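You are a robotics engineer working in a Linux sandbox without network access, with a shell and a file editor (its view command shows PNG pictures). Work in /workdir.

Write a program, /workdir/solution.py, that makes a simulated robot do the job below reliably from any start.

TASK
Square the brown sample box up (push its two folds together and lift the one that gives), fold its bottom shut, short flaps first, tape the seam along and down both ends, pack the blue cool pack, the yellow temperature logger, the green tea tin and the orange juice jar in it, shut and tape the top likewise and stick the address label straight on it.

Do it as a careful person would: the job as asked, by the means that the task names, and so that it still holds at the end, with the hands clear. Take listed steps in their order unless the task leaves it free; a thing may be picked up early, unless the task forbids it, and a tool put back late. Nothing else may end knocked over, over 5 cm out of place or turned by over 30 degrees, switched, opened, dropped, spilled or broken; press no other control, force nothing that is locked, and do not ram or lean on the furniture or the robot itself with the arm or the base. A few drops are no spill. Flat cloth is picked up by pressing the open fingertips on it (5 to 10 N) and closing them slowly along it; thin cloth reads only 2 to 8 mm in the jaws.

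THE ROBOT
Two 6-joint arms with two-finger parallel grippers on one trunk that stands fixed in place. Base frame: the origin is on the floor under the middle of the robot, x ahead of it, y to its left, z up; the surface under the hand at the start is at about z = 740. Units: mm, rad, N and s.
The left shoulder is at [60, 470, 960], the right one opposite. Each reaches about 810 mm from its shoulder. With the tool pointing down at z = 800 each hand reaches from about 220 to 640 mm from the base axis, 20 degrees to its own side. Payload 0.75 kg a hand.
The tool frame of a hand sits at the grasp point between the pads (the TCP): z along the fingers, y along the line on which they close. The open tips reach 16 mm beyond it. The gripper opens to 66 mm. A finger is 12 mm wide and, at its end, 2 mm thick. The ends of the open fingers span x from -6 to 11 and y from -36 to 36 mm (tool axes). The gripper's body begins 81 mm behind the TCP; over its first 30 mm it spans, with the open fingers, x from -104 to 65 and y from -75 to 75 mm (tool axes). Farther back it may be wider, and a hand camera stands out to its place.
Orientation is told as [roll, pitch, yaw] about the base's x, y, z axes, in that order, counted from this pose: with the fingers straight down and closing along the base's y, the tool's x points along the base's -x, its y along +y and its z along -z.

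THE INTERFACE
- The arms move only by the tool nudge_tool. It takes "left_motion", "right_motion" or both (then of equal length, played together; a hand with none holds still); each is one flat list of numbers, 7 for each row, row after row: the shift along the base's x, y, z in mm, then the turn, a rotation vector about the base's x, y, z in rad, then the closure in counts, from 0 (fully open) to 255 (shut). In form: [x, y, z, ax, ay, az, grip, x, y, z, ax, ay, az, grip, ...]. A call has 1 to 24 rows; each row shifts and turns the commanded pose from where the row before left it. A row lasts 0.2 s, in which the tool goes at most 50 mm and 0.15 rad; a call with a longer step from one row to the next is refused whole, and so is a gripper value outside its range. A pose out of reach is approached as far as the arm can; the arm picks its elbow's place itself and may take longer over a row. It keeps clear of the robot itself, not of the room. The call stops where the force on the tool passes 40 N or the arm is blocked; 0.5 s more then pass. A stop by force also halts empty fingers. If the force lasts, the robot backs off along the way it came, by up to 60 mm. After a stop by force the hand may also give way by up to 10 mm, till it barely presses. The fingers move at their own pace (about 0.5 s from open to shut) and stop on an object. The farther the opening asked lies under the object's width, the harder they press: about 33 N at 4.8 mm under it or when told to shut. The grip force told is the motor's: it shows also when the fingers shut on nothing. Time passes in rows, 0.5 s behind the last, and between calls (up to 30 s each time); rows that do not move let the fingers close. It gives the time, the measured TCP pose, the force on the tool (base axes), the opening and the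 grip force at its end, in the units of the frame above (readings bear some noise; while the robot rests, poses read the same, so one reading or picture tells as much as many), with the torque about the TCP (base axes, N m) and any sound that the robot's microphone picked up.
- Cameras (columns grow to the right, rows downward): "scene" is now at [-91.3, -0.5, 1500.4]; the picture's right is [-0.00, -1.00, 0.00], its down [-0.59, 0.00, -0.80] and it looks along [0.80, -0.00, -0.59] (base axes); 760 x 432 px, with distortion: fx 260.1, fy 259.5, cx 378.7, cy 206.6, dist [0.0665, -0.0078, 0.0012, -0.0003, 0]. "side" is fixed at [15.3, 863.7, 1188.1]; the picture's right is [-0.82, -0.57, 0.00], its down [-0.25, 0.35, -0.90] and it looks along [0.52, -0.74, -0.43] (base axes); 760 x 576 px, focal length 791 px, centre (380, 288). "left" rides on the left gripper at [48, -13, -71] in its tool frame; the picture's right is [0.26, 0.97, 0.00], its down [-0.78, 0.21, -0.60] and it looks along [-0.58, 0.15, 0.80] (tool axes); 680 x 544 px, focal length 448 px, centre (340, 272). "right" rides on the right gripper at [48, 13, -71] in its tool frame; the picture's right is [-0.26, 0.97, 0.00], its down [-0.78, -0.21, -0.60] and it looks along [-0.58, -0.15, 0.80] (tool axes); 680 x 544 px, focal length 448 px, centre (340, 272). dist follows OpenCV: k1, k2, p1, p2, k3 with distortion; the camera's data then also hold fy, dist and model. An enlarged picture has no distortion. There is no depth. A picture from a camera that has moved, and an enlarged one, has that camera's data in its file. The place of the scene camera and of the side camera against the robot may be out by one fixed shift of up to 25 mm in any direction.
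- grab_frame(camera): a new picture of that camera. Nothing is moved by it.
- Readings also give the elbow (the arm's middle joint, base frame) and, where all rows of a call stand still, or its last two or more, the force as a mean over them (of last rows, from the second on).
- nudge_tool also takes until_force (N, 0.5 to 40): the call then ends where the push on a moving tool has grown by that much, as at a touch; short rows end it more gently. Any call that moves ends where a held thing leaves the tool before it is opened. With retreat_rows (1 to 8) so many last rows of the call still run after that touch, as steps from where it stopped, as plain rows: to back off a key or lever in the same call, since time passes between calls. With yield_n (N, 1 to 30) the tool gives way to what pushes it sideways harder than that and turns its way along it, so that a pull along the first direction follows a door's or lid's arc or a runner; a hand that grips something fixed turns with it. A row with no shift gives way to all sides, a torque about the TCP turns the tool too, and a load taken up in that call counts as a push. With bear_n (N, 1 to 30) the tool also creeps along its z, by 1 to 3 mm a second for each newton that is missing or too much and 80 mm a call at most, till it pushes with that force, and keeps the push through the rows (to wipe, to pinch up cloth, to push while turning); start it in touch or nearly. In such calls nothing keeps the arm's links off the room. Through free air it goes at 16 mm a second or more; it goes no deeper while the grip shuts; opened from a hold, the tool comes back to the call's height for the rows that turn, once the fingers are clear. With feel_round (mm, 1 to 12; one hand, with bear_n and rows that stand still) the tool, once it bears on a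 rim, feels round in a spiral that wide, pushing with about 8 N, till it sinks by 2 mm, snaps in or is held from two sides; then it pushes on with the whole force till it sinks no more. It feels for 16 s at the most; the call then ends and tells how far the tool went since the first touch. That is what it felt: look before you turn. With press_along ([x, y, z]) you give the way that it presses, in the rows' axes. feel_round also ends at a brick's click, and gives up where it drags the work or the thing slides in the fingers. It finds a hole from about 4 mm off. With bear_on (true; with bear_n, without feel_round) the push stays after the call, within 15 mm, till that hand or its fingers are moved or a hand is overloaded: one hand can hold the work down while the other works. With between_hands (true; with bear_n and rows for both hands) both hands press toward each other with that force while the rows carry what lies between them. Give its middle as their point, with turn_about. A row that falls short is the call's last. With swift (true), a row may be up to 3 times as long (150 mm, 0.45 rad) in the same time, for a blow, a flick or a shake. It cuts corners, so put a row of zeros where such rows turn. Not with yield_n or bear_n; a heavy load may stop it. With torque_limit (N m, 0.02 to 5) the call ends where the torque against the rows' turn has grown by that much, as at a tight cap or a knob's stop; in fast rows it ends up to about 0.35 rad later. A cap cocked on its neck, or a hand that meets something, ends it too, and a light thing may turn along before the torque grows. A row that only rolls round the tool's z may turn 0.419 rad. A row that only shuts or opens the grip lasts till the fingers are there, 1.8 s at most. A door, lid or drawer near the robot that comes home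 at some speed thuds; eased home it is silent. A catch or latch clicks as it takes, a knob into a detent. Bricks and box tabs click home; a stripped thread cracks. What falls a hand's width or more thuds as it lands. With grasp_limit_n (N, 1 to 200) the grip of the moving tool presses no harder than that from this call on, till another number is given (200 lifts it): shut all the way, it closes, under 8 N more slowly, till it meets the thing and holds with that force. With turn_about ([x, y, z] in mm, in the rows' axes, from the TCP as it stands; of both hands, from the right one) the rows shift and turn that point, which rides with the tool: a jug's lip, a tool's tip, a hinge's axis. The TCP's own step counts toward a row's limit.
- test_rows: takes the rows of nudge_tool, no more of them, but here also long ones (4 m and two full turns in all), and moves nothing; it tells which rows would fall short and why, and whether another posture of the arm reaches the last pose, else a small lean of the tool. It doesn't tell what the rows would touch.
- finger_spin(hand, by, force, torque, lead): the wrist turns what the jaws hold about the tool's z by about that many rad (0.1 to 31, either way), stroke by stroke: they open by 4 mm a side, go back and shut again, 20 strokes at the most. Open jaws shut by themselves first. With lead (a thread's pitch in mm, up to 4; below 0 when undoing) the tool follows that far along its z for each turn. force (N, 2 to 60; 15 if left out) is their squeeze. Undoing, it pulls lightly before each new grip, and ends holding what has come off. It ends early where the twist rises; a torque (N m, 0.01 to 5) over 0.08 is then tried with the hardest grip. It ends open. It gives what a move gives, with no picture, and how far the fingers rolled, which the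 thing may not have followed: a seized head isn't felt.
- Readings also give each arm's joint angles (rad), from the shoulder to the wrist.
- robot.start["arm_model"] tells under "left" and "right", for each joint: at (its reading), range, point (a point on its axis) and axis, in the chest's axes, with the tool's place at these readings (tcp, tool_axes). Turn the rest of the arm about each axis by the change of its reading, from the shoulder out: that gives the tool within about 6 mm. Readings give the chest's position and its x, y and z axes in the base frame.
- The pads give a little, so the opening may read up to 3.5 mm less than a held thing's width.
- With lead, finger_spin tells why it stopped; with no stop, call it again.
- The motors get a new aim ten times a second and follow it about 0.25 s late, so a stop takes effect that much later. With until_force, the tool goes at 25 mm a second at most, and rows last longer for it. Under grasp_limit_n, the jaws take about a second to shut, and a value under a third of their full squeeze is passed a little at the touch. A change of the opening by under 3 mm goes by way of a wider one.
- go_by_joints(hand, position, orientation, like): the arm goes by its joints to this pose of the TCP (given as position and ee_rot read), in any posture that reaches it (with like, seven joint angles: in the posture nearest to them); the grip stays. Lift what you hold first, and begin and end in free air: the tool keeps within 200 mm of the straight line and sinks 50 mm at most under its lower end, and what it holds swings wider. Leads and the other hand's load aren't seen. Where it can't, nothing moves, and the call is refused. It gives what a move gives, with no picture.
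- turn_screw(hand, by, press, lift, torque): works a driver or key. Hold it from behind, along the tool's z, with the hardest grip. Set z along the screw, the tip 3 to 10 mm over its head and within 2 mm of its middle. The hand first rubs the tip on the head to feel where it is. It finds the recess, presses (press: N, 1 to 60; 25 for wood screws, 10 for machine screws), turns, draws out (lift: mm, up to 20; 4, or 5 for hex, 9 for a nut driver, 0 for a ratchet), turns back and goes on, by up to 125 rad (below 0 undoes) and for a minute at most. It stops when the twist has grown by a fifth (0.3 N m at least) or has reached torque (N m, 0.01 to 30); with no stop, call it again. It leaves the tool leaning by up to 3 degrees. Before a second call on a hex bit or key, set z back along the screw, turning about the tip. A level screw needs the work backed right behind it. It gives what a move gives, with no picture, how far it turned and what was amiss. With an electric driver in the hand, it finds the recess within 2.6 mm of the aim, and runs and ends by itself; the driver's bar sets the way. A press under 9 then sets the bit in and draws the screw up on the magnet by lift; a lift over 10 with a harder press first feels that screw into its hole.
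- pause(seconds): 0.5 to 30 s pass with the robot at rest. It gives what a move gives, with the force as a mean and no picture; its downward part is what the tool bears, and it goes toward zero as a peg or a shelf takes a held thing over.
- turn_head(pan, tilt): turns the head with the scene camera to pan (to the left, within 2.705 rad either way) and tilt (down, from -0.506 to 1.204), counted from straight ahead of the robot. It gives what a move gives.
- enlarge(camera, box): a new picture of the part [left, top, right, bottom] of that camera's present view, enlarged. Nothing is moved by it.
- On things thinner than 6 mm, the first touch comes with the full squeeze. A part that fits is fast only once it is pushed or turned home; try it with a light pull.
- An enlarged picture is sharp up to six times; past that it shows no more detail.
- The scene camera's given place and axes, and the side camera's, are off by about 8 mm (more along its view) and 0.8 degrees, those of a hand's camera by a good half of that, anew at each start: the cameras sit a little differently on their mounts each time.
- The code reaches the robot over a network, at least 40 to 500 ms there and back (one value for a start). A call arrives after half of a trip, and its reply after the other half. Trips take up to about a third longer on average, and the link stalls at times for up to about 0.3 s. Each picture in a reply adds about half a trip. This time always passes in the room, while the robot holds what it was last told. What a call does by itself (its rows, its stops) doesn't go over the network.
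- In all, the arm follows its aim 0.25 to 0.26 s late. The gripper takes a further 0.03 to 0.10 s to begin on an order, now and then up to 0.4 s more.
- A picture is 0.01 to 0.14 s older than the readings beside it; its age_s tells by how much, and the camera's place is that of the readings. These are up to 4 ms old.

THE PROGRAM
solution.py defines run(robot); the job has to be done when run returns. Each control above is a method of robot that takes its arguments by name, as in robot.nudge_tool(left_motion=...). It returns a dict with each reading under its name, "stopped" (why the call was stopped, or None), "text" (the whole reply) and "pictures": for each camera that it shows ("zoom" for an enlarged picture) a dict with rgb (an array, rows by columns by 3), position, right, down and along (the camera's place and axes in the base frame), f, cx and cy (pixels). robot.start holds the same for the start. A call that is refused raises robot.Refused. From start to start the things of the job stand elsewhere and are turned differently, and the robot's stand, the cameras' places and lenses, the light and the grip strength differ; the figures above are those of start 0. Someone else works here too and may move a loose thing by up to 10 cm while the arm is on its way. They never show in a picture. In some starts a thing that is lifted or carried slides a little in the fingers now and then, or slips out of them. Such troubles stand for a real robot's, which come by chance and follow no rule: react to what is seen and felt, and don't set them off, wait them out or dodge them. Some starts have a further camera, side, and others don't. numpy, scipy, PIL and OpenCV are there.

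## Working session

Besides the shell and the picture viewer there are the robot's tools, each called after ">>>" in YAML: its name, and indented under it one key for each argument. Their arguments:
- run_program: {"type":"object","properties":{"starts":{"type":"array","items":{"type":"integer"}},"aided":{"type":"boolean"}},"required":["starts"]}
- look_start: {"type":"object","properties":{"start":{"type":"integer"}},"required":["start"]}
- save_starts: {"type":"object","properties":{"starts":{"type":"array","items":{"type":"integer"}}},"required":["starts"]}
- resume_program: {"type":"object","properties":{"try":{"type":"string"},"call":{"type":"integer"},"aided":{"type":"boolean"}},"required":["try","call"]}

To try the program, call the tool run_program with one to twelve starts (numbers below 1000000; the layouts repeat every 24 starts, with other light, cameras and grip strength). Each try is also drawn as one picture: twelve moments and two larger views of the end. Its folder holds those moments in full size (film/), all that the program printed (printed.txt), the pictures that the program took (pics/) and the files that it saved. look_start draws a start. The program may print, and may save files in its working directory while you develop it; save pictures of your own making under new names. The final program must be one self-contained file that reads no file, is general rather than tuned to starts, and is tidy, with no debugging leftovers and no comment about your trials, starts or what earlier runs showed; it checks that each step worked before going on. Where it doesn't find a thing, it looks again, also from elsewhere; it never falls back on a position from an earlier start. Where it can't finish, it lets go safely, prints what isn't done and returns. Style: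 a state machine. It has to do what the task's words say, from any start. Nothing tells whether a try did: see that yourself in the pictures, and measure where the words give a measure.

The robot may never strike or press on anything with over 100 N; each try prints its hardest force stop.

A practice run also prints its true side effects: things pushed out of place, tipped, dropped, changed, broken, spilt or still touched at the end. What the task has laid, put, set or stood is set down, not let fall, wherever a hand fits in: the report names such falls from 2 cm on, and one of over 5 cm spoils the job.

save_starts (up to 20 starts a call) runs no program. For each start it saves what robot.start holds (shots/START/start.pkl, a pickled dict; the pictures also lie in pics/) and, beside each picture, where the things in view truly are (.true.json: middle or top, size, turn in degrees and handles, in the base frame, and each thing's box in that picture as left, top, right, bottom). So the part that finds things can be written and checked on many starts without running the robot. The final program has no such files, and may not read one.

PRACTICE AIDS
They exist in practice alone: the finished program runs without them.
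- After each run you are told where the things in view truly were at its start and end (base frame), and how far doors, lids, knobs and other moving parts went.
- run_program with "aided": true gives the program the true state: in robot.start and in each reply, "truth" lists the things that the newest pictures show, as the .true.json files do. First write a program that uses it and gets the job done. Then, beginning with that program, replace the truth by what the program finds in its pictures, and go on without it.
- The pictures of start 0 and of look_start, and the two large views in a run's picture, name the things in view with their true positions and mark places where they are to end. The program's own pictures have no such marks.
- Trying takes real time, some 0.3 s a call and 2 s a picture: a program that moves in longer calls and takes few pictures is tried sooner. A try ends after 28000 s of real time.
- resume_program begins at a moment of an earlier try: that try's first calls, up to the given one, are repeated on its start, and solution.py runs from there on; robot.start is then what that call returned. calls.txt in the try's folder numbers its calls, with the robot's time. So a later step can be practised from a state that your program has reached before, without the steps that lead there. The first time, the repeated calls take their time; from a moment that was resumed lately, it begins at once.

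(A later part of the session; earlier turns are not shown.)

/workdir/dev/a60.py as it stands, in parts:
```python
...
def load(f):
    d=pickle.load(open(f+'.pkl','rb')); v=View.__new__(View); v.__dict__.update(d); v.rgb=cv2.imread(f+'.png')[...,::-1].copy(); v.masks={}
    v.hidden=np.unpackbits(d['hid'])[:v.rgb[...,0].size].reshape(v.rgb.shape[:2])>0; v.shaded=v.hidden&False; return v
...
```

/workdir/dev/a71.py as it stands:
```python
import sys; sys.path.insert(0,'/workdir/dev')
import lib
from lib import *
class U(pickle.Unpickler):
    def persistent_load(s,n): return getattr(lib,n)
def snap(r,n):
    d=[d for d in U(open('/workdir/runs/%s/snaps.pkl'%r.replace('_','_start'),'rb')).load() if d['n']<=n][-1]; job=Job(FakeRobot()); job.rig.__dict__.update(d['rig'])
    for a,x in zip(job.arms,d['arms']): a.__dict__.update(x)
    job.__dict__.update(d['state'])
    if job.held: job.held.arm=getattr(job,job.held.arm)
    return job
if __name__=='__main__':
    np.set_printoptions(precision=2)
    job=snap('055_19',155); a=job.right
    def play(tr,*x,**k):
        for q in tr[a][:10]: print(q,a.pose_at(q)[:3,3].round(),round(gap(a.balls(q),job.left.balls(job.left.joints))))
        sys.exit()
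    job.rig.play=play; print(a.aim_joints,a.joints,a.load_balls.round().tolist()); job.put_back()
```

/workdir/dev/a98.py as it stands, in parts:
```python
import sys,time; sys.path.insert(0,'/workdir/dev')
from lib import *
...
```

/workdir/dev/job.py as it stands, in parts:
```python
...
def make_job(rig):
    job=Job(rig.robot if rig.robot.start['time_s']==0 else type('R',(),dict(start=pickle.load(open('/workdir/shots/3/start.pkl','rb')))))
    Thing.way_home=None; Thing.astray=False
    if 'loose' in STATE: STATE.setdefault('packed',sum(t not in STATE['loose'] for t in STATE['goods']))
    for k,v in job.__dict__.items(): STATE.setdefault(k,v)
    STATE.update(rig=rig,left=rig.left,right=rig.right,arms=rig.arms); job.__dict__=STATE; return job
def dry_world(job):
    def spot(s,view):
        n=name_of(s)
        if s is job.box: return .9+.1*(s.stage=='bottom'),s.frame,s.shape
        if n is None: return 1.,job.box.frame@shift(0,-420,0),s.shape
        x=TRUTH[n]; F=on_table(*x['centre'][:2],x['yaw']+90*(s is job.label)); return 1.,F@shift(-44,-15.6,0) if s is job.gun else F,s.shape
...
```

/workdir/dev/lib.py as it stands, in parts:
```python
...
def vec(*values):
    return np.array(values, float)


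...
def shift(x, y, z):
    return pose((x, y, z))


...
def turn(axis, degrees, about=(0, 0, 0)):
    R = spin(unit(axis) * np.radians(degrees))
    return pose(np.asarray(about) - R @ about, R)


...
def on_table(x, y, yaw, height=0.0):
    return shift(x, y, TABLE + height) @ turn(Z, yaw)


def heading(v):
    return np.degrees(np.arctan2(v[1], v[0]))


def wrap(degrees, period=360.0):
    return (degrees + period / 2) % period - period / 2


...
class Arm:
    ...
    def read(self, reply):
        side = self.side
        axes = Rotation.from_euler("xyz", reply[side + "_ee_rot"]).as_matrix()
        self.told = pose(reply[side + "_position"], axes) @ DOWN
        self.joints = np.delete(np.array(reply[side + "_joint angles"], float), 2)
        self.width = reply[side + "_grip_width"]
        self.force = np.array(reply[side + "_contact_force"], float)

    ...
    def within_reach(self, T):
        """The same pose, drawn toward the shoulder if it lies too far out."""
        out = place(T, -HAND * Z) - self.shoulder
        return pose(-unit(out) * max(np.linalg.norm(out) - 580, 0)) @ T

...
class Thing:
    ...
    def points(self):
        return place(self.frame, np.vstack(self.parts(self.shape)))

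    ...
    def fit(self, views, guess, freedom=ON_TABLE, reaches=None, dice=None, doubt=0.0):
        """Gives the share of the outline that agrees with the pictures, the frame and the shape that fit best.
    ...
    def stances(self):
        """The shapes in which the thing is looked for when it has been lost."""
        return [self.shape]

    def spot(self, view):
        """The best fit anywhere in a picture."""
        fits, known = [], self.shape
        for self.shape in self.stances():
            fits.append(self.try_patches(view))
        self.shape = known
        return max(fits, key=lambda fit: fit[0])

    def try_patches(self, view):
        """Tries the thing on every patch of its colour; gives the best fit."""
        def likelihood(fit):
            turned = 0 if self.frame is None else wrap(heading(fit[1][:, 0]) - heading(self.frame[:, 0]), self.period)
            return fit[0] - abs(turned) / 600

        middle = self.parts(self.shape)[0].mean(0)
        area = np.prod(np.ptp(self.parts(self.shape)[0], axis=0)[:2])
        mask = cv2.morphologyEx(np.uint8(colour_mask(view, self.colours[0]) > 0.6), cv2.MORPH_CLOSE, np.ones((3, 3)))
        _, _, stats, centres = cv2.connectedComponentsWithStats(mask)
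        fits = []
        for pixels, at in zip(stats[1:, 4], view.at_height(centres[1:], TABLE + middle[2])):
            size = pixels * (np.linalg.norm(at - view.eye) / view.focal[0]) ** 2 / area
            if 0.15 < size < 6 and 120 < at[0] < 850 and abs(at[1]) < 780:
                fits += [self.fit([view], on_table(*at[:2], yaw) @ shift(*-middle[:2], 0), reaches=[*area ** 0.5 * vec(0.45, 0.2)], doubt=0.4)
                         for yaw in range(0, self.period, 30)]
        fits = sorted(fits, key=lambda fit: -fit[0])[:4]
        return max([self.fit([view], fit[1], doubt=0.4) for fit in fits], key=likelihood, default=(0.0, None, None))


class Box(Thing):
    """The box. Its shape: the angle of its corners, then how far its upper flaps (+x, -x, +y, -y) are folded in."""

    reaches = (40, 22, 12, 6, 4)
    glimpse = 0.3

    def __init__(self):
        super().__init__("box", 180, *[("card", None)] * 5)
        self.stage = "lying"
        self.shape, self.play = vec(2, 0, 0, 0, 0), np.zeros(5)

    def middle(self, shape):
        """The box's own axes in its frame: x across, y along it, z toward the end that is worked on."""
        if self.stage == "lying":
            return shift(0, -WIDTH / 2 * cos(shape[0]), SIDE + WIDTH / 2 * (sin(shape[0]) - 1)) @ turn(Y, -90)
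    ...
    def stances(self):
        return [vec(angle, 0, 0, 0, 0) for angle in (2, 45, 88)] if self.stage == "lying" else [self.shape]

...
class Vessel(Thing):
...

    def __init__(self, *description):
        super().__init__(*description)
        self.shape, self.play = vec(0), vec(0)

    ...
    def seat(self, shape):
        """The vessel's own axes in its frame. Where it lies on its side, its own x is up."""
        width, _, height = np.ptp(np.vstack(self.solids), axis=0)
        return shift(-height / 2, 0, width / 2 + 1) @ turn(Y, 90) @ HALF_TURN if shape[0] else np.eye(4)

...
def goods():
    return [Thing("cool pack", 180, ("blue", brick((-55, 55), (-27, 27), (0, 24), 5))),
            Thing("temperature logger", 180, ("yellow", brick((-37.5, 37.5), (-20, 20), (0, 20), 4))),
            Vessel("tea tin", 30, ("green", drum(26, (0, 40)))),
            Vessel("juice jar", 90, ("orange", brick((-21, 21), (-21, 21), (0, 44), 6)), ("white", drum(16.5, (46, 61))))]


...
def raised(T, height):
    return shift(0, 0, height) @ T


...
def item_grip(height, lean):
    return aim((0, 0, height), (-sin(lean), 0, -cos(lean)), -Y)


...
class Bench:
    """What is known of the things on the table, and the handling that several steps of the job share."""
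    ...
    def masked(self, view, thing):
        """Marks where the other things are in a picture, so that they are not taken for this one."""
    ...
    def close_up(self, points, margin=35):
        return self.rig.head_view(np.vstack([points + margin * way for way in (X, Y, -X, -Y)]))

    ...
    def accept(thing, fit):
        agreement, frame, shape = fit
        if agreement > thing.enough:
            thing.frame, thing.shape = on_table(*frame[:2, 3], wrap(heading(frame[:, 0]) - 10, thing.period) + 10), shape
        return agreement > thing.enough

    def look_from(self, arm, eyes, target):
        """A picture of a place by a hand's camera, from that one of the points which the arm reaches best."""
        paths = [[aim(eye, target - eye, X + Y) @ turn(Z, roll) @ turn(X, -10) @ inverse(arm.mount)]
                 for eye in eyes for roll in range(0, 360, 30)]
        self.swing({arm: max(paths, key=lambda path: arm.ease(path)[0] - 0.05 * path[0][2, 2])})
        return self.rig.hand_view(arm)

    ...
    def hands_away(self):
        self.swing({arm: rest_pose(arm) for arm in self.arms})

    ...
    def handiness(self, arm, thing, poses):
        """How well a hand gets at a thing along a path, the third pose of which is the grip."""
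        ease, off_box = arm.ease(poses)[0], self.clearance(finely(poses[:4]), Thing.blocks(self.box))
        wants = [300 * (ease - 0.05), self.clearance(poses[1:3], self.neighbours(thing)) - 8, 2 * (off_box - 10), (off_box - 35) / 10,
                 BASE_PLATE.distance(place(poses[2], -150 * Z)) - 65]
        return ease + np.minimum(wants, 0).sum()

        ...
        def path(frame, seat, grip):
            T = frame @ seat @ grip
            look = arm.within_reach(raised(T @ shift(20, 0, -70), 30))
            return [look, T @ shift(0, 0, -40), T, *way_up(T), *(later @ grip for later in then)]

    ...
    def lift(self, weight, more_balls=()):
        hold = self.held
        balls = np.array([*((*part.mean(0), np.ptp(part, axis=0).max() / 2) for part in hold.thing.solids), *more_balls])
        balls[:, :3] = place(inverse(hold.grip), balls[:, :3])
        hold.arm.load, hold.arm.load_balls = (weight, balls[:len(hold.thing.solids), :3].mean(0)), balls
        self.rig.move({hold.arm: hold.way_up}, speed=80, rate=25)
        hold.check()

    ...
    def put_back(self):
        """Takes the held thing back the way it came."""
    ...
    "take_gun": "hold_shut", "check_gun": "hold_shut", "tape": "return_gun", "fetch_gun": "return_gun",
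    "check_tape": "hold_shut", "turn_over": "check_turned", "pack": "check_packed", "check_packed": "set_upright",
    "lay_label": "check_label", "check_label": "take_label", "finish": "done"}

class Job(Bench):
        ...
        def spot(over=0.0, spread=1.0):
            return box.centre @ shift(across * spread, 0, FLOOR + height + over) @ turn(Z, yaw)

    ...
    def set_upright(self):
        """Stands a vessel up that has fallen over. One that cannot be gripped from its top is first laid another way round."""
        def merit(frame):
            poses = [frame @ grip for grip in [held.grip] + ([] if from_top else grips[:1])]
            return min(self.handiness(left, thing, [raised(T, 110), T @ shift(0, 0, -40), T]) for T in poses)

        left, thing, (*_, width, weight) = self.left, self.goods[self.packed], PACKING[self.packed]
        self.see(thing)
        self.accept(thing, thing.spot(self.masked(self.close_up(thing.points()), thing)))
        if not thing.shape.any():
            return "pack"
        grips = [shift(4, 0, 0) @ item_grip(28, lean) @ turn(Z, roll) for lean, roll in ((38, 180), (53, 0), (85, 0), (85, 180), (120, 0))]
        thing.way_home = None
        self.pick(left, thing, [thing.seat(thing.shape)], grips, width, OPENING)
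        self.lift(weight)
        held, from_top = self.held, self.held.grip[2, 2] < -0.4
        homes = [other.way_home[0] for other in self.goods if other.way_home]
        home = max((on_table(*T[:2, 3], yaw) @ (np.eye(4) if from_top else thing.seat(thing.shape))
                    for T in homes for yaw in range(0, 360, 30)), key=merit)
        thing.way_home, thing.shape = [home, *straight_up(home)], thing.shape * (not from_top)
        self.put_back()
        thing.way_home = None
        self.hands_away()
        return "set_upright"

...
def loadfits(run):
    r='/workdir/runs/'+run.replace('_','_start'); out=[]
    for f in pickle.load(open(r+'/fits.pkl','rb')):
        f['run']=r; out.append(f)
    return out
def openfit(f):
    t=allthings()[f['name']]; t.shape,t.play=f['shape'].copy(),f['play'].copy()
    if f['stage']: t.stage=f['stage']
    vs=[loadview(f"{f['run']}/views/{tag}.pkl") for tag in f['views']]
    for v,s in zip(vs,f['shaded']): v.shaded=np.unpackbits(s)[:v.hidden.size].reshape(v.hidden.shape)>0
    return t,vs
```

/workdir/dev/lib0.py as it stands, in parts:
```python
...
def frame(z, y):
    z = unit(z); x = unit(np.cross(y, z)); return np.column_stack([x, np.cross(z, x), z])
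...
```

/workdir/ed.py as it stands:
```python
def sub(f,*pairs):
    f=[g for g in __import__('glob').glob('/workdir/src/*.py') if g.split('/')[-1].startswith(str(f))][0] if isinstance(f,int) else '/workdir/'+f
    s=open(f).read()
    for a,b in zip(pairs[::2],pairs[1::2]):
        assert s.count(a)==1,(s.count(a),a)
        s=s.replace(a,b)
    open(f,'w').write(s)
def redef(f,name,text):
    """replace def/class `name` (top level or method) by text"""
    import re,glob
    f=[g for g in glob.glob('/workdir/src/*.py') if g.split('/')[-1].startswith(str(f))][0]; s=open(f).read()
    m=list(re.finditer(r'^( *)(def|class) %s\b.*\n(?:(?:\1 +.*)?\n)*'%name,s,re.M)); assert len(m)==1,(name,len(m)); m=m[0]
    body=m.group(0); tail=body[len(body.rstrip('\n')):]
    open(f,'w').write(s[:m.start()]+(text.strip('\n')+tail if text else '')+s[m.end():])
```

View /workdir/v/m.png

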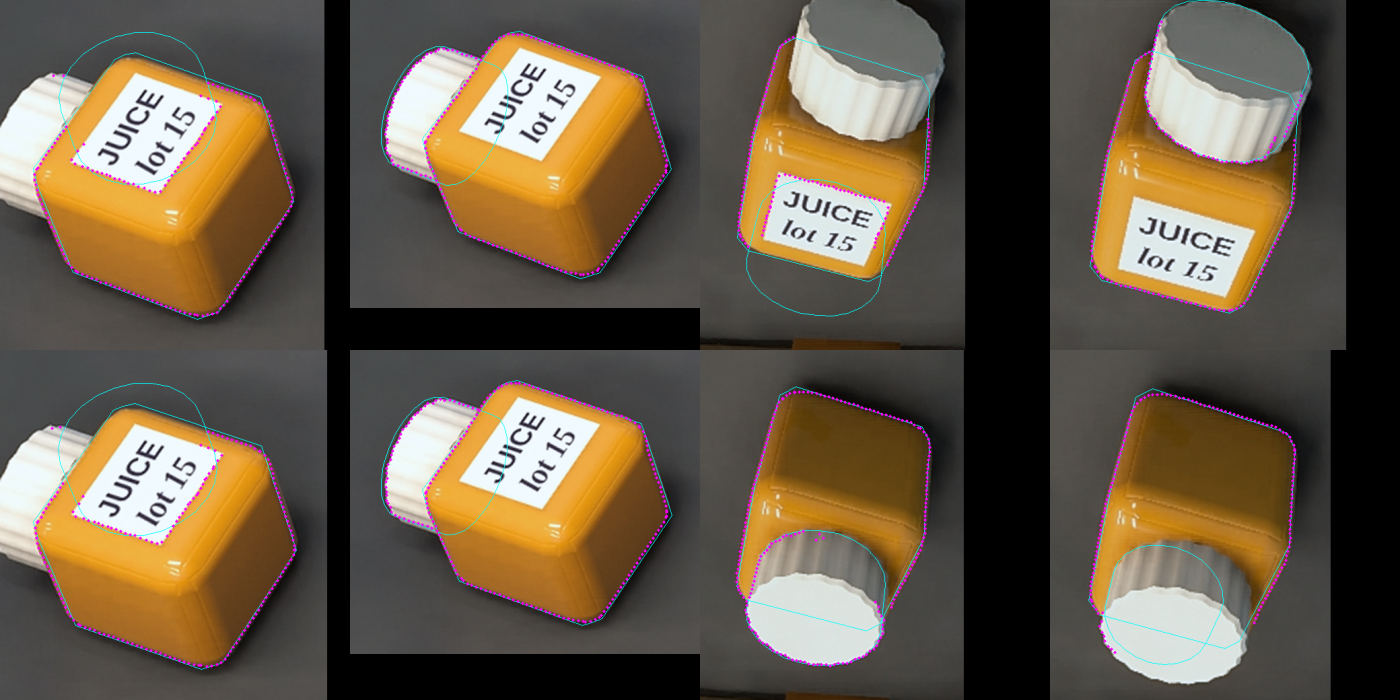

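```bash
cd /workdir && cat > dev/a99.py <<'E'
import sys,time; sys.path.insert(0,'/workdir/dev')
from lib import *
for d in sorted(glob.glob('/workdir/runs/06[56]_start*')):
    r=d.split('/')[-1].replace('_start','_'); out=[]; seen=set()
    for f in loadfits(r):
        if f['name'] in('tea tin','juice jar') and f['state']=='pack' and f['views'][0] and (f['name'],f['views'][0][-4:]) not in seen and f['r'][0]>.5:
            seen.add((f['name'],f['views'][0][-4:])); f['shape']=f['play']=vec(0)
            t,vs=openfit(f); t.astray=True; t.frame=f['r'][1]; q=[]
            for t.shape in t.stances(): q.append(t.try_patches(vs[0])[0])
            out.append('%s %s %.2f %.2f'%(f['name'][-3:],f['views'][0][-4:],*q))
    print('%8s'%r,*out,sep=' | ')
E
python3 dev/a99.py
```

```text
  065_11 | tin head 0.90 0.89 | tin left 0.98 0.65 | jar head 0.79 0.74 | jar left 0.77 0.64
  065_12 | tin head 1.00 0.95 | tin left 0.84 0.55 | jar head 0.90 0.71 | jar left 0.87 0.69
  065_14 | tin head 0.92 0.90 | tin left 1.00 0.66 | jar head 0.79 0.58 | jar left 0.81 0.74
  065_15 | tin head 0.92 0.90 | tin left 1.00 0.64 | jar head 0.87 0.55 | jar left 0.79 0.63
  065_16 | tin head 1.00 1.00 | tin left 0.31 0.49 | jar head 0.83 0.79 | jar left 0.52 0.56
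  065_17 | tin head 0.93 0.91 | tin left 0.91 0.55 | jar head 0.69 0.54 | jar left 0.79 0.62
  065_18 | tin head 0.92 0.91 | tin left 0.91 0.65 | jar head 0.81 0.61 | jar left 0.96 0.75
  065_20 | tin head 1.00 1.00 | tin left 0.91 0.54 | jar head 0.71 0.51 | jar left 0.88 0.59
  065_21 | tin head 0.92 0.91 | tin left 0.91 0.44 | jar head 0.90 0.59 | jar left 0.82 0.54
  065_22 | tin head 0.91 0.91 | tin left 0.91 0.62 | jar head 0.76 0.41 | jar left 0.81 0.74
  065_23 | tin head 0.91 0.87 | tin left 1.00 0.64 | jar head 0.86 0.70 | jar left 0.83 0.66
   065_8 | tin head 0.91 0.87 | tin left 0.89 0.60 | jar head 0.90 0.60 | jar left 0.82 0.67
 066_100 | tin head 0.89 0.89 | tin left 0.79 0.52 | jar head 0.85 0.59 | jar left 0.95 0.69
 066_101 | tin head 0.99 0.98 | tin left 0.43 0.53 | jar head 0.89 0.67 | jar left 0.85 0.66
 066_102 | tin head 0.90 0.89 | tin left 0.86 0.61 | jar head 0.84 0.76 | jar left 0.91 0.73
 066_103 | tin head 1.00 0.96 | tin left 0.90 0.64 | jar head 0.80 0.65 | jar left 0.90 0.58
 066_105 | tin head 0.94 0.87 | tin left 0.91 0.61 | jar head 0.88 0.77 | jar left 0.84 0.59
 066_106 | tin head 0.92 0.89 | tin left 1.00 0.69 | jar head 0.92 0.61 | jar left 0.90 0.59
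 066_109 | tin head 1.00 0.96 | tin left 0.92 0.50 | jar head 0.87 0.82 | jar left 0.80 0.74
 066_117 | tin head 0.93 0.91 | tin left 0.92 0.45 | jar head 0.92 0.58 | jar left 0.88 0.59
  066_96 | tin head 1.00 1.00 | tin left 1.00 0.63 | jar head 0.84 0.57 | jar left 0.89 0.58
  066_97 | tin head 0.92 0.91 | tin left 0.92 0.58 | jar head 0.88 0.58 | jar left 0.83 0.67
  066_98 | tin head 0.92 0.90 | tin left 0.84 0.59 | jar head 0.87 0.59 | jar left 0.92 0.72
  066_99 | tin head 1.00 0.93 | tin left 0.91 0.60 | jar head 0.76 0.54 | jar left 0.49 0.76
```

```bash
cd /workdir && python3 - <<'E'
from ed import *
sub(50,'''    def spot(self, view):
        """The best fit anywhere in a picture."""
''','''    def spot(self, view, *more_views):
        """The best fit anywhere in a picture."""
''','self.try_patches(view))','self.try_patches(view, more_views))','def try_patches(self, view):','def try_patches(self, view, more_views):',
'max([self.fit([view], fit[1], doubt=0.4)','max([self.fit([view, *more_views], fit[1], doubt=0.4)')
sub(60,'''        self.accept(thing, thing.spot(self.masked(self.close_up(thing.points()), thing)))
''','''        if len(thing.stances()) > 1:
            views = self.close_up(thing.points()), self.look_from(left, thing.frame[:3, 3] + [(0, 70, 290), (-80, 70, 280)], thing.frame[:3, 3])
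            self.accept(thing, thing.spot(*(self.masked(view, thing) for view in views)))
            self.hands_away()
''')
E
./b dev/job.py; cat > dev/a99.py <<'E'
import sys,time; sys.path.insert(0,'/workdir/dev')
from lib import *
for d in sorted(glob.glob('/workdir/runs/06[56]_start*')):
    r=d.split('/')[-1].replace('_start','_'); out=[]; seen={}
    for f in loadfits(r):
        k=(f['name'],f['n']>360 and r=='066_117')
        if f['name'] in('tea tin','juice jar') and f['state']=='pack' and f['views'][0] and f['views'][0][-4:] not in seen.get(k,{}) and f['r'][0]>.5:
            f['shape']=f['play']=vec(0); seen.setdefault(k,{})[f['views'][0][-4:]]=f
    for k,fs in seen.items():
        t,a=openfit(fs['head']); _,b=openfit(fs['left']); q=[]; t.astray=True
        for t.shape in t.stances(): q.append(t.try_patches(a[0],b)[0])
        out.append('%s %.2f %.2f moved %2.0f'%(k[0][-3:],*q,np.linalg.norm((fs['head']['r'][1]-fs['left']['r'][1])[:2,3])))
    print('%8s'%r,*out,sep=' | ')
E
python3 dev/a99.py
```

```text
  065_11 | tin 0.96 0.55 moved  2 | jar 0.76 0.54 moved  1
  065_12 | tin 0.92 0.62 moved  1 | jar 0.89 0.71 moved  1
  065_14 | tin 0.96 0.58 moved  1 | jar 0.80 0.59 moved  2
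  065_15 | tin 0.96 0.61 moved  1 | jar 0.68 0.55 moved  5
  065_16 | tin 0.96 0.58 moved  1 | jar 0.70 0.50 moved  1
  065_17 | tin 0.92 0.61 moved  1 | jar 0.74 0.50 moved  0
  065_18 | tin 0.90 0.61 moved  2 | jar 0.65 0.50 moved  5
  065_20 | tin 0.95 0.61 moved  1 | jar 0.81 0.47 moved  1
  065_21 | tin 0.91 0.53 moved  2 | jar 0.86 0.61 moved  2
  065_22 | tin 0.91 0.60 moved  2 | jar 0.79 0.52 moved  2
  065_23 | tin 0.95 0.58 moved  1 | jar 0.83 0.66 moved  3
   065_8 | tin 0.91 0.57 moved  1 | jar 0.86 0.61 moved  2
 066_100 | tin 0.84 0.58 moved  1 | jar 0.89 0.56 moved  1
 066_101 | tin 0.96 0.65 moved  1 | jar 0.86 0.66 moved  1
 066_102 | tin 0.89 0.58 moved  1 | jar 0.87 0.62 moved  1
 066_103 | tin 0.95 0.63 moved  1 | jar 0.83 0.57 moved  2
 066_105 | tin 0.91 0.57 moved  1 | jar 0.86 0.58 moved  1
 066_106 | tin 0.96 0.53 moved  1 | jar 0.91 0.60 moved  1
 066_109 | tin 0.96 0.65 moved  1 | jar 0.83 0.63 moved  2
 066_117 | tin 0.92 0.53 moved  3 | jar 0.90 0.59 moved  1 | jar 0.62 0.90 moved  2
  066_96 | tin 1.00 0.50 moved  1 | jar 0.86 0.59 moved  1
  066_97 | tin 0.91 0.60 moved  2 | jar 0.83 0.59 moved  3
  066_98 | tin 0.88 0.64 moved  0 | jar 0.90 0.65 moved  1
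  066_99 | tin 0.95 0.58 moved  1 | jar 0.77 0.49 moved  1
```

```bash
cd /workdir && python3 - <<'E'
from ed import *
sub(60,'''"check_packed": "set_upright",
    "lay_label"''','''"check_packed": "set_upright",
    "set_upright": "check_packed", "lay_label"''')
sub('dev/job.py','''    for k,v in job.__dict__.items(): STATE.setdefault(k,v)
''','''    for k,v in job.__dict__.items(): STATE.setdefault(k,v)
    for t in (STATE['box'],STATE['gun'],STATE['gun'].handle,STATE['label'],*STATE['goods']):
        if 'period' in t.__dict__:
            t.symmetry=t.__dict__.pop('period')
            if t in STATE['goods'][2:]: t.__class__=Vessel; t.shape,t.play=vec(0),vec(0)
''',"def spot(s,view):","def spot(s,*view):")
E
cat > dev/x1.py <<'E'
def start_hook(job):
    job.state='set_upright'
STOP='fold_short_flaps'
E
./b dev/job.py dev/x1.py
cat > dev/a100.py <<'E'
import sys,re; sys.path.insert(0,'/workdir/dev')
from a71 import *
from collections import Counter
dice=np.random.default_rng(0); C=Counter(); bad=[]
grips = [shift(4, 0, 0) @ item_grip(28, lean) @ turn(Z, roll) for lean, roll in ((38, 180), (53, 0), (85, 0), (85, 180), (120, 0),(135,180))]
for f in sorted(glob.glob('/workdir/runs/06[56]_start*/notes.txt')):
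    r=f.split('/')[-2].replace('_start','_'); n=int(re.findall(r'M (\d+) room juice jar',open(f).read())[0]); job=snap(r,n)
    t=job.goods[3]; t.__class__=Vessel; t.symmetry=90; t.shape=vec(90); arm=job.left; row=''
    for yaw in range(0,360,30):
        F=on_table(*t.frame[:2,3]+dice.uniform(-20,20,2),yaw)@t.seat(t.shape); m=[]
        for i,g in enumerate(grips):
            T=F@g; m.append(job.handiness(arm,t,[arm.within_reach(raised(T @ shift(20, 0, -70), 30)),T@shift(0,0,-40),T,raised(T,110)])-i)
        i=int(np.argmax(m)); C[i]+=1; row+=' %d(%3.0f)'%(i,m[i]+i)
    print('%8s'%r,t.frame[:2,3].round(),row)
print(C)
E
python3 dev/a100.py
```

```text
Traceback (most recent call last):
  File "/workdir/dev/a100.py", line 7, in <module>
    r=f.split('/')[-2].replace('_start','_'); n=int(re.findall(r'M (\d+) room juice jar',open(f).read())[0]); job=snap(r,n)
                                                    ~~~~~~~~~~~~~~~~~~~~~~~~~~~~~~~~~~~~~~~~~~~~~~~~~~~~^^^
IndexError: list index out of range
```

>>> resume_program:
  try: "066_start117"
  call: 362
  aided: true

```text
start 117: the program ran to its end; ended at 774 s after 92 calls; force stops 0; side effects: none; picture: runs/067_start117/film.png
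truly, at the start (base frame, mm): brown sample box middle [470.0, 47.0, 742.0], turned -114.0 degrees; blue cool pack middle [642.0, 286.0, 752.0], turned -85.0 degrees; brown sample box inside top [430.0, 65.0, 828.0], turned -114.0 degrees; yellow temperature logger middle [323.0, 392.0, 750.0], turned 102.0 degrees; green tea tin middle [502.0, 277.0, 760.0], turned -164.0 degrees; orange juice jar middle [401.0, 258.0, 770.0], turned -20.0 degrees; address label middle [519.0, -567.0, 815.0], turned -83.0 degrees; brown sample box back bottom flap middle [316.0, -71.0, 752.0], turned to 0.0 degrees (shut 90.0, open 0.0); brown sample box back wall middle [402.0, -109.0, 752.0], turned to 178.0 degrees (shut 90.0, open 0.0); brown sample box back top flap middle [488.0, -146.0, 752.0], turned to 0.0 degrees (shut 90.0, open 0.0); brown sample box front bottom flap middle [384.0, 85.0, 742.0], turned to 0.0 degrees (shut 90.0, open 0.0); brown sample box left bottom flap middle [402.0, 115.0, 749.0], turned to 0.0 degrees (shut 90.0, open 0.0); brown sample box left wall middle [485.0, 79.0, 749.0], turned to 2.0 degrees (shut 90.0, open 0.0); brown sample box front top flap middle [556.0, 9.0, 742.0], turned to 0.0 degrees (shut 90.0, open 0.0); brown sample box left top flap middle [567.0, 43.0, 749.0], turned to 0.0 degrees (shut 90.0, open 0.0); red tape gun middle [550.0, -379.0, 769.0], turned -10.0 degrees
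truly, at the end (base frame, mm): brown sample box middle [467.0, 9.0, 792.0], turned -91.0 degrees; blue cool pack middle [374.0, 11.0, 759.0], turned -91.0 degrees; brown sample box inside top [380.0, 12.0, 748.0], turned -91.0 degrees; yellow temperature logger middle [370.0, 11.0, 781.0], turned 88.0 degrees; green tea tin middle [435.0, 10.0, 764.0], turned -95.0 degrees; orange juice jar middle [317.0, 13.0, 774.0], turned -2.0 degrees; address label middle [519.0, -567.0, 815.0], turned -83.0 degrees; brown sample box left top flap middle [383.0, 133.0, 882.0], turned to 0.0 degrees (shut 90.0, open 0.0); brown sample box back top flap middle [269.0, 14.0, 879.0], turned to -34.1 degrees (shut 90.0, open 0.0); brown sample box front top flap middle [491.0, 9.0, 879.0], turned to -33.9 degrees (shut 90.0, open 0.0); brown sample box right top flap middle [377.0, -111.0, 882.0], turned to -0.0 degrees (shut 90.0, open 0.0); brown sample box left wall middle [383.0, 133.0, 792.0], turned to 89.7 degrees (shut 90.0, open 0.0); brown sample box back wall middle [293.0, 13.0, 792.0], turned to 90.3 degrees (shut 90.0, open 0.0); brown sample box left bottom flap middle [382.0, 90.0, 745.0], turned to 89.8 degrees (shut 90.0, open 0.0); brown sample box right wall middle [377.0, -111.0, 792.0], turned to 89.7 degrees (shut 90.0, open 0.0); brown sample box back bottom flap middle [336.0, 12.0, 742.0], turned to 90.0 degrees (shut 90.0, open 0.0)
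truly, parts that move: brown sample box back bottom flap turns from 90 (shut) to 0 (open) degrees: 0 at the start, 0 to 90.3 on the way, 90 at the end; brown sample box back wall turns from 90 (shut) to 0 (open) degrees: 178 at the start, 45 to 178 on the way, 90.3 at the end; brown sample box back top flap turns from 90 (shut) to 0 (open) degrees: 0 at the start, -70.8 to 3 on the way, -34.1 at the end; brown sample box front bottom flap turns from 90 (shut) to 0 (open) degrees: 0 at the start, 0 to 90.3 on the way, 90.1 at the end; brown sample box left bottom flap turns from 90 (shut) to 0 (open) degrees: 0 at the start, 0 to 159.1 on the way, 89.8 at the end; brown sample box left wall turns from 90 (shut) to 0 (open) degrees: 2 at the start, 2 to 135 on the way, 89.7 at the end; brown sample box front top flap turns from 90 (shut) to 0 (open) degrees: 0 at the start, -70.4 to 2.6 on the way, -33.9 at the end; brown sample box left top flap turns from 90 (shut) to 0 (open) degrees: 0 at the start, 0 to 0 on the way, 0 at the end
375 Trouble in set_upright: a pose was out of reach
385 Trouble in check_packed: the juice jar is not in the box
ended in fold_short_flaps top call 454
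real 149 cpu 9
```

```bash
cd /workdir && cut -c1-180 runs/067_start117/notes.txt | head -50; python3 - <<'E'
import pickle,numpy as np
np.set_printoptions(precision=2,suppress=True)
for n,name,k,rep,p in pickle.load(open('/workdir/runs/067_start117/log.pkl','rb')):
    if 370<=n<=376 or 396<=n<=412: print(n,name,rep.get('left_position'),rep.get('left_joint angles'),rep.get('left_grip_width'),rep.get('left_contact_force'),rep['text'][:500] if 'reach' in rep['text'] else '')
E
sed -i 's/M (\\d+) room juice jar/M (\\d+) shows juice jar/' dev/a100.py; python3 dev/a100.py
```

```text
== set_upright top call 362 t 638 cpu 1
  363 see juice jar q 0.73  [396.5 248.1] -21.7 [0.] true off [-0.6  7.1 22. ] yaw 0.2 tilt 90
  368 see juice jar q 0.76  [404.2 245.2] -20.4 [90.] true off [-8.6  7.2 22. ] yaw -1.2 tilt 90
  M 368 room juice jar box 33 others 229 ease 0.27
  370 see juice jar q 0.79  [405.6 245.2] -21.3 [90.] true off [-10.1   6.5  22. ] yaw -0.3 tilt 90
  M 372 shows juice jar 0.66 true off [-10.1   6.5  22. ] yaw -0.3 tilt 90
  ! 375 ["left hand out of reach, approached as far as the arm can: row 1 (row 1: the arm can't take that pose from this posture; short by 0.0 mm and 0.052 rad)"]
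  T 375 set_upright a pose was out of reach
== check_packed top call 379 t 668 cpu 3
  M 381 in box [1606, 2264, 2104, 0]
  M 383 in box [1693, 2366, 2119, 0]
  M 385 in box [1331, 2191, 2091, 0]
  T 385 check_packed the juice jar is not in the box
== set_upright top call 389 t 686 cpu 4
  390 see juice jar q 0.77  [405.7 236.2] -14.9 [90.] true off [-8.4  7.9 22. ] yaw -0.6 tilt 90
  395 see juice jar q 1.00  [400.  246.4] 73.2 [90.] true off [-0.5  0.1 22. ] yaw 1.2 tilt 90
  M 395 room juice jar box 92 others 256 ease 0.24
  397 see juice jar q 0.69  [399.5 243.4] 72.7 [90.] true off [ 2.5  0.6 22. ] yaw 1.8 tilt 90
  M 400 shows juice jar 0.36 true off [ 2.5  0.6 22. ] yaw 1.8 tilt 90
  402 see juice jar q 1.00  [400.1 246.4] 73.2 [90.] true off [-0.5  0.3 22. ] yaw 1.2 tilt 90
  M 402 room juice jar box 92 others 256 ease 0.30
  404 see juice jar q 0.70  [399.4 243.1] 73.0 [90.] true off [ 2.8  0.6 22. ] yaw 1.5 tilt 90
  M 406 shows juice jar 0.39 true off [ 2.8  0.6 22. ] yaw 1.5 tilt 90
  408 see juice jar q 1.00  [400.2 246.4] 73.3 [90.] true off [-0.6  0.3 22. ] yaw 1.2 tilt 90
  M 408 room juice jar box 92 others 256 ease 0.30
  410 see juice jar q 0.73  [399.  243.2] 70.6 [90.] true off [ 2.8  0.3 22. ] yaw 3.8 tilt 90
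== set_upright top call 422 t 731 cpu 7
  423 see juice jar q 0.92  [313.4 389.4] -0.2 [0.] true off [-0.8 -0.  30. ] yaw -0.4 tilt 0
== pack top call 428 t 737 cpu 8
  429 see juice jar q 0.92  [313.4 389.4] 0.1 [0.] true off [-0.8 -0.1 30. ] yaw -0.6 tilt 0
  M 429 room juice jar box 194 others 413 ease 0.25
  431 see juice jar q 0.92  [314.6 389.4] -0.4 [0.] true off [-2. -0. 30.] yaw -0.2 tilt 0
  M 433 shows juice jar 0.91 true off [-2. -0. 30.] yaw -0.2 tilt 0
  438 see box q 0.92  [378.8   8.5] -1.8 [ 90.2 -32.8 -30.4  -0.1   0.8] br[87.7  0.7 -0.5] ba[-85.4   0.   -0.5] le[  1.  122.4  -0.5] bbf=90 btf=-34 bw=90 fbf=90 ftf=-34 lbf=90 l
== check_packed top call 451 t 770 cpu 9
  M 453 in box [1659, 2344, 2113, 827]
370 grab_frame None None None None 
371 nudge_tool [410.8, 246.7, 804.5] [0.545, 0.515, 0.0, 1.735, 0.054, 0.979, 0.173] 66.0 [-4.0, 2.3, 1.7] 
372 grab_frame None None None None 
373 nudge_tool [414.2, 245.2, 785.3] [0.543, 0.55, 0.0, 1.752, 0.059, 0.897, 0.169] 66.1 [-1.6, 3.6, 38.0] 
374 nudge_tool [415.3, 244.5, 785.7] [0.543, 0.548, 0.0, 1.752, 0.059, 0.892, 0.168] 65.7 [-2.7, 2.9, 32.9] 
375 nudge_tool [415.6, 241.9, 791.4] [0.548, 0.536, 0.0, 1.751, 0.061, 0.901, 0.178] 65.7 [-2.8, 0.2, 0.7] time_s: 658.9
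left_position: [415.6, 241.9, 791.4]
left_ee_rot: [-0.037, 0.051, -0.33]
left_contact_force: [-2.8, 0.2, 0.7]
left_mean force: [-2.22, 1.32, 1.93]
left_wrist_torque: [-0.07, -0.09, 0.04]
left_grip_width: 65.7
left_finger_force: 0.1
left_joint angles: [0.548, 0.536, 0.0, 1.751, 0.061, 0.901, 0.178]
left_elbow: [233.3, 365.2, 1188.3]
left hand out of reach, approached as far as the arm can: row 1 (row 1: the arm can't take that pose from this posture; short by 0.0 mm and 0.052 rad)
r
376 nudge_tool [415.9, 241.8, 791.5] [0.548, 0.536, 0.0, 1.749, 0.061, 0.901, 0.178] 65.7 [-1.7, 1.3, 0.2] 
396 nudge_tool [429.0, 310.6, 825.3] [0.014, 0.588, 0.0, 1.857, 0.97, 1.218, -2.423] 65.7 [-3.6, -0.1, 2.9] 
397 grab_frame None None None None 
398 nudge_tool [416.9, 276.0, 790.5] [0.103, 0.663, 0.0, 1.88, 1.052, 1.127, -2.475] 65.7 [1.4, 1.2, 1.9] 
399 nudge_tool [416.3, 274.8, 790.6] [0.105, 0.663, 0.0, 1.881, 1.056, 1.127, -2.477] 65.7 [2.8, 0.9, -1.6] 
400 grab_frame None None None None 
401 nudge_tool [429.6, 309.1, 827.8] [0.016, 0.588, 0.0, 1.852, 0.969, 1.227, -2.417] 65.7 [-0.5, -1.0, -4.7] 
402 enlarge None None None None 
403 nudge_tool [428.2, 312.3, 826.7] [0.005, 0.586, 0.0, 1.862, 0.97, 1.227, -2.433] 65.7 [6.5, -1.4, -4.1] 
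404 grab_frame None None None None 
405 nudge_tool [416.6, 274.3, 792.2] [0.103, 0.66, 0.0, 1.888, 1.066, 1.127, -2.478] 65.7 [1.5, 0.3, 2.2] 
406 grab_frame None None None None 
407 nudge_tool [428.5, 309.6, 825.0] [0.014, 0.592, 0.0, 1.855, 0.972, 1.223, -2.428] 65.7 [-0.7, -0.9, -4.2] 
408 enlarge None None None None 
409 nudge_tool [426.4, 311.0, 826.9] [0.01, 0.583, 0.0, 1.868, 0.972, 1.223, -2.426] 65.7 [6.1, -0.5, -3.8] 
410 grab_frame None None None None 
411 nudge_tool [417.9, 275.2, 793.0] [0.103, 0.67, 0.0, 1.857, 1.035, 1.154, -2.477] 65.7 [-4.8, 1.4, 3.0] 
412 nudge_tool [406.6, 243.0, 767.5] [0.187, 0.731, 0.0, 1.862, 1.112, 1.086, -2.513] 65.7 [1.9, -0.4, 2.4] 
  065_11 [407. 547.]  1(  0) 1(  0) 0(  0) 0(  0) 0(  0) 0(  0) 0(  0) 0(  0) 0(  0) 0(  0) 0(  0) 0(  0)
  065_12 [425. 274.]  1(  0) 1(  0) 0(  0) 0(  0) 0(  0) 0(  0) 0(  0) 2(  0) 3(  0) 3(  0) 2(  0) 1( -0)
  065_14 [343. 448.]  1(  0) 0(  0) 0(  0) 0(  0) 0(  0) 1(  0) 1( -0) 1(  0) 0(  0) 0(  0) 0( -0) 1(  0)
  065_15 [501. 526.]  2(  0) 1(  0) 1(  0) 0(  0) 0(  0) 0(  0) 0(  0) 0(  0) 0(  0) 0(  0) 0(  0) 1(  0)
  065_16 [361. 522.]  1(  0) 1(  0) 0(  0) 0(  0) 0(  0) 0(  0) 1(  0) 0(  0) 0(  0) 0(  0) 0(  0) 0(  0)
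  065_17 [476. 190.]  3(-64) 1(-17) 0( -1) 0( -0) 0( -1) 0( -2) 2(-53) 4( -2) 5(  0) 5(  0) 5( -0) 4(-33)
  065_18 [597. 375.]  2(  0) 2(  0) 2(  0) 0(  0) 0(  0) 0(  0) 0(  0) 0(  0) 1(  0) 1(  0) 2(  0) 2(  0)
  065_20 [249. 315.]  1(  0) 0(  0) 0(  0) 0(  0) 2(  0) 3(  0) 2(  0) 2(  0) 2(  0) 2(  0) 2(  0) 1(  0)
  065_21 [398. 261.]  1(  0) 0(  0) 0(  0) 0(  0) 0(  0) 0(  0) 0(  0) 2( -0) 3(  0) 3( -1) 2( -1) 2(  0)
  065_22 [290. 336.]  1(  0) 0(  0) 0(  0) 0(  0) 1(  0) 3(  0) 2(  0) 2(  0) 1(  0) 1(  0) 1(  0) 1(  0)
  065_23 [316. 433.]  1(  0) 1(  0) 0(  0) 0(  0) 1(  0) 1( -0) 3(  0) 1(  0) 0(  0) 0(  0) 0(  0) 1(  0)
   065_8 [520. 371.]  2(  0) 2(  0) 0(  0) 0(  0) 0(  0) 0(  0) 0(  0) 0(  0) 1(  0) 1(  0) 2(  0) 2(  0)
 066_100 [350. 300.]  0(  0) 0(  0) 0(  0) 0(  0) 0(  0) 3(  0) 1(  0) 1( -1) 2( -0) 3(  0) 3(  0) 2(  0)
 066_101 [407. 347.]  1(  0) 0(  0) 0(  0) 0(  0) 0(  0) 0(  0) 0(  0) 0(  0) 1(  0) 2(  0) 1(  0) 1(  0)
 066_102 [562. 249.]  2(  0) 2( -0) 1(  0) 0(  0) 0(  0) 0(  0) 0( -1) 3( -2) 3( -1) 4(  0) 2(  0) 2( -2)
 066_103 [472. 243.]  2(  0) 1(  0) 0(  0) 0(  0) 0(  0) 0(  0) 0(  0) 2(  0) 4(  0) 4(  0) 4(  0) 2( -1)
 066_105 [450. 190.]  2( -9) 1( -1) 0(  0) 0(  0) 0(  0) 0( -2) 4(-60) 4( -1) 4(  0) 5(  0) 4(  0) 5( -5)
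 066_106 [394. 216.]  1( -4) 0(  0) 0(  0) 0(  0) 0(  0) 0(  0) 4(-34) 4( -0) 4(  0) 4(  0) 4(  0) 4(  0)
 066_109 [458. 495.]  1(  0) 1(  0) 0(  0) 0(  0) 0(  0) 0(  0) 0(  0) 0(  0) 0(  0) 0(  0) 0(  0) 1(  0)
 066_117 [397. 255.]  1(  0) 0(  0) 0(  0) 0(  0) 0(  0) 0(  0) 0(  0) 2( -1) 4(  0) 3(  0) 3( -0) 2(  0)
  066_96 [369. 516.]  1(  0) 1(  0) 0(  0) 0(  0) 0(  0) 0(  0) 1(  0) 0(  0) 0(  0) 0(  0) 0(  0) 0(  0)
  066_97 [444. 497.]  1(  0) 1(  0) 0(  0) 0(  0) 0(  0) 0(  0) 0(  0) 0(  0) 0(  0) 0(  0) 0(  0) 1(  0)
  066_98 [594. 335.]  2(  0) 2(  0) 2(  0) 0(  0) 0(  0) 0(  0) 0(  0) 1(  0) 2(  0) 2(  0) 2(  0) 2(  0)
  066_99 [399. 364.]  1(  0) 0(  0) 0(  0) 0(  0) 0(  0) 0(  0) 0(  0) 0(  0) 1(  0) 1(  0) 1(  0) 1(  0)
Counter({0: 145, 1: 62, 2: 44, 4: 17, 3: 15, 5: 5})
```

View /workdir/runs/067_start117/film.png

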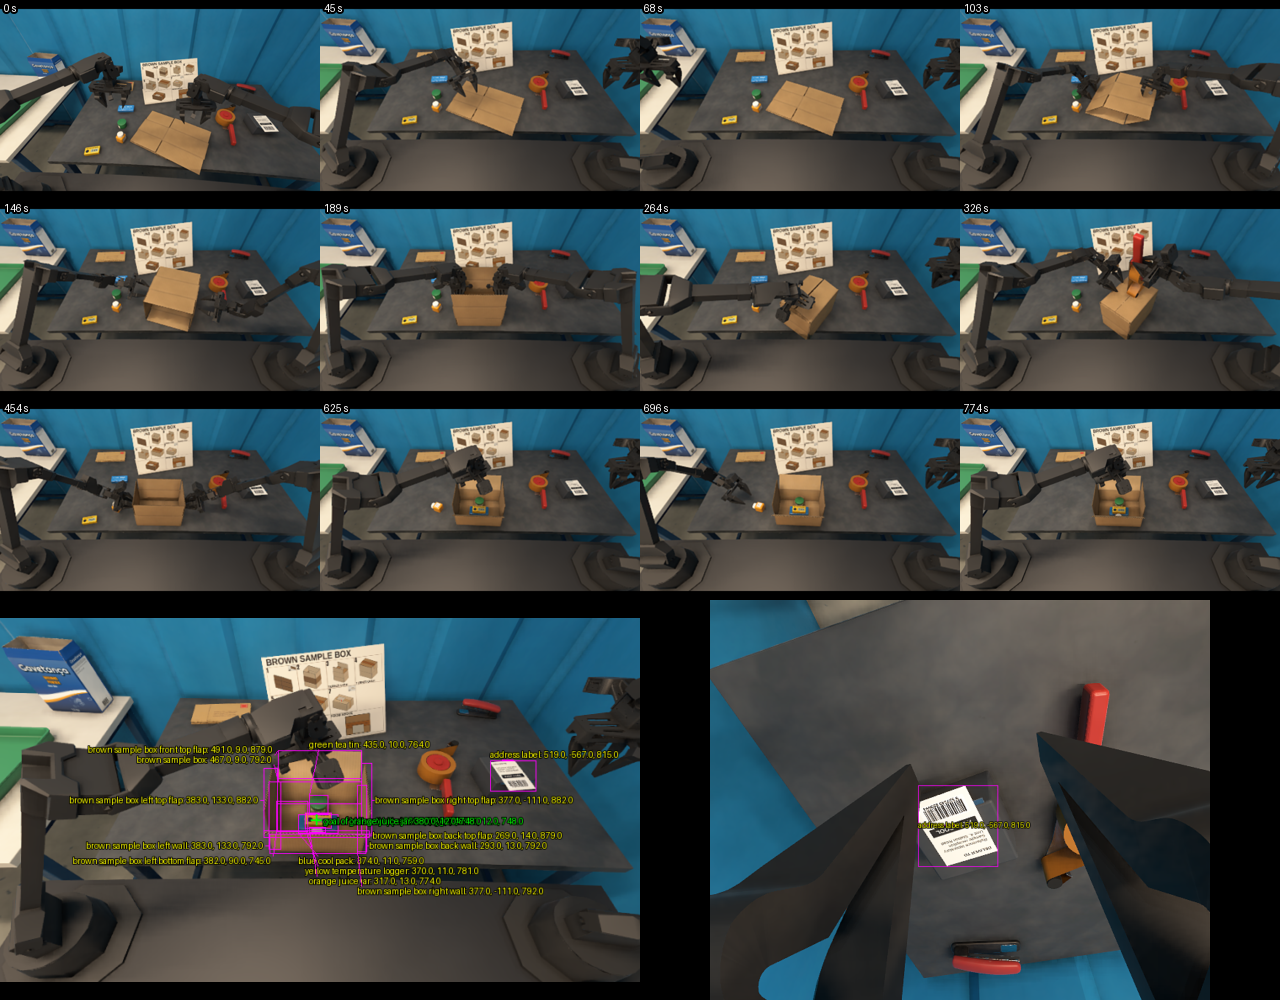

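```bash
cd /workdir && python3 - <<'E'
from ed import *
sub(60,'''            thing.frame, thing.shape = on_table(*frame[:2, 3], wrap(heading(frame[:, 0]) - 10, thing.period) + 10), shape
''','''            thing.shape = shape
            thing.frame = on_table(*frame[:2, 3], wrap(heading(frame[:, 0]) - 10, thing.period) + 10)
''','''        grips = [shift(4, 0, 0) @ item_grip(28, lean) @ turn(Z, roll) for lean, roll in ((38, 180), (53, 0), (85, 0), (85, 180), (120, 0))]
''','''        grips = [shift(4, 0, 0) @ item_grip(28, lean) @ turn(Z, roll)
                 for lean, roll in ((38, 180), (53, 0), (85, 0), (85, 180), (120, 0), (135, 180))]
''')
sub(50,'''    def __init__(self, *description):''','''    glimpse = 0.3

    def __init__(self, *description):''')
E
cat > dev/x1.py <<'E'
def start_hook(job):
    p=Bench.pick; n=[0]
    def pick(s,arm,t,seats,grips,*a,**k):
        if len(grips)==6: n[0]+=1
        return p(s,arm,t,seats,grips[4:] if len(grips)==6 and n[0]==1 else grips,*a,**k)
    Bench.pick=pick
    if job.packed==2:
        t=job.goods[2]; job.pick(job.left,t,[turn(Z,a) for a in range(0,360,30)],[shift(4,0,0)@item_grip(28,53)],54,66); job.lift(.8)
        h=on_table(420,430,60)@t.seat(vec(90)); t.way_home=[h,raised(h,110)]; job.put_back(); job.hands_away()
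    job.state='set_upright'
STOP='check_packed'
E
./b dev/job.py dev/x1.py; grep "== pack" runs/066_start117/notes.txt | head -4
```

```text
== pack top call 263 t 480 cpu 22
== pack top call 286 t 515 cpu 23
== pack top call 313 t 553 cpu 24
== pack top call 339 t 594 cpu 24
```

>>> resume_program:
  try: "066_start117"
  call: 362
  aided: true

```text
start 117: the program ran to its end; ended at 758 s after 78 calls; force stops 0; side effects: none; picture: runs/068_start117/film.png
truly, at the start (base frame, mm): brown sample box middle [470.0, 47.0, 742.0], turned -114.0 degrees; blue cool pack middle [642.0, 286.0, 752.0], turned -85.0 degrees; brown sample box inside top [430.0, 65.0, 828.0], turned -114.0 degrees; yellow temperature logger middle [323.0, 392.0, 750.0], turned 102.0 degrees; green tea tin middle [502.0, 277.0, 760.0], turned -164.0 degrees; orange juice jar middle [401.0, 258.0, 770.0], turned -20.0 degrees; address label middle [519.0, -567.0, 815.0], turned -83.0 degrees; brown sample box back bottom flap middle [316.0, -71.0, 752.0], turned to 0.0 degrees (shut 90.0, open 0.0); brown sample box back wall middle [402.0, -109.0, 752.0], turned to 178.0 degrees (shut 90.0, open 0.0); brown sample box back top flap middle [488.0, -146.0, 752.0], turned to 0.0 degrees (shut 90.0, open 0.0); brown sample box front bottom flap middle [384.0, 85.0, 742.0], turned to 0.0 degrees (shut 90.0, open 0.0); brown sample box left bottom flap middle [402.0, 115.0, 749.0], turned to 0.0 degrees (shut 90.0, open 0.0); brown sample box left wall middle [485.0, 79.0, 749.0], turned to 2.0 degrees (shut 90.0, open 0.0); brown sample box front top flap middle [556.0, 9.0, 742.0], turned to 0.0 degrees (shut 90.0, open 0.0); brown sample box left top flap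 middle [567.0, 43.0, 749.0], turned to 0.0 degrees (shut 90.0, open 0.0); red tape gun middle [550.0, -379.0, 769.0], turned -10.0 degrees
truly, at the end (base frame, mm): brown sample box middle [467.0, -8.0, 792.0], turned -90.0 degrees; blue cool pack middle [374.0, -9.0, 759.0], turned -89.0 degrees; brown sample box inside top [381.0, -8.0, 748.0], turned -90.0 degrees; yellow temperature logger middle [371.0, -8.0, 781.0], turned 90.0 degrees; green tea tin middle [436.0, -8.0, 764.0], turned -93.0 degrees; orange juice jar middle [318.0, -10.0, 774.0], turned 90.0 degrees; address label middle [519.0, -567.0, 815.0], turned -83.0 degrees; brown sample box left top flap middle [380.0, 112.0, 882.0], turned to 1.3 degrees (shut 90.0, open 0.0); brown sample box back top flap middle [269.0, -9.0, 879.0], turned to -34.0 degrees (shut 90.0, open 0.0); brown sample box front top flap middle [491.0, -8.0, 879.0], turned to -33.9 degrees (shut 90.0, open 0.0); brown sample box left wall middle [380.0, 113.0, 792.0], turned to 89.7 degrees (shut 90.0, open 0.0); brown sample box back wall middle [294.0, -9.0, 792.0], turned to 90.3 degrees (shut 90.0, open 0.0); brown sample box right top flap middle [381.0, -130.0, 882.0], turned to -0.0 degrees (shut 90.0, open 0.0); brown sample box left bottom flap middle [380.0, 70.0, 745.0], turned to 89.8 degrees (shut 90.0, open 0.0); brown sample box back bottom flap middle [337.0, -9.0, 742.0], turned to 90.0 degrees (shut 90.0, open 0.0); brown sample box front bottom flap middle [424.0, -8.0, 742.0], turned to 90.1 degrees (shut 90.0, open 0.0)
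truly, parts that move: brown sample box back bottom flap turns from 90 (shut) to 0 (open) degrees: 0 at the start, 0 to 90 on the way, 90 at the end; brown sample box back wall turns from 90 (shut) to 0 (open) degrees: 178 at the start, 90.3 to 178 on the way, 90.3 at the end; brown sample box back top flap turns from 90 (shut) to 0 (open) degrees: 0 at the start, -34.1 to 0 on the way, -34 at the end; brown sample box front bottom flap turns from 90 (shut) to 0 (open) degrees: 0 at the start, 0 to 90.1 on the way, 90.1 at the end; brown sample box left bottom flap turns from 90 (shut) to 0 (open) degrees: 0 at the start, 0 to 89.8 on the way, 89.8 at the end; brown sample box left wall turns from 90 (shut) to 0 (open) degrees: 2 at the start, 2 to 89.7 on the way, 89.7 at the end; brown sample box front top flap turns from 90 (shut) to 0 (open) degrees: 0 at the start, -33.9 to 0 on the way, -33.9 at the end; brown sample box left top flap turns from 90 (shut) to 0 (open) degrees: 0 at the start, 0 to 2.8 on the way, 1.3 at the end
ended in check_packed top call 440
real 135 cpu 7
```

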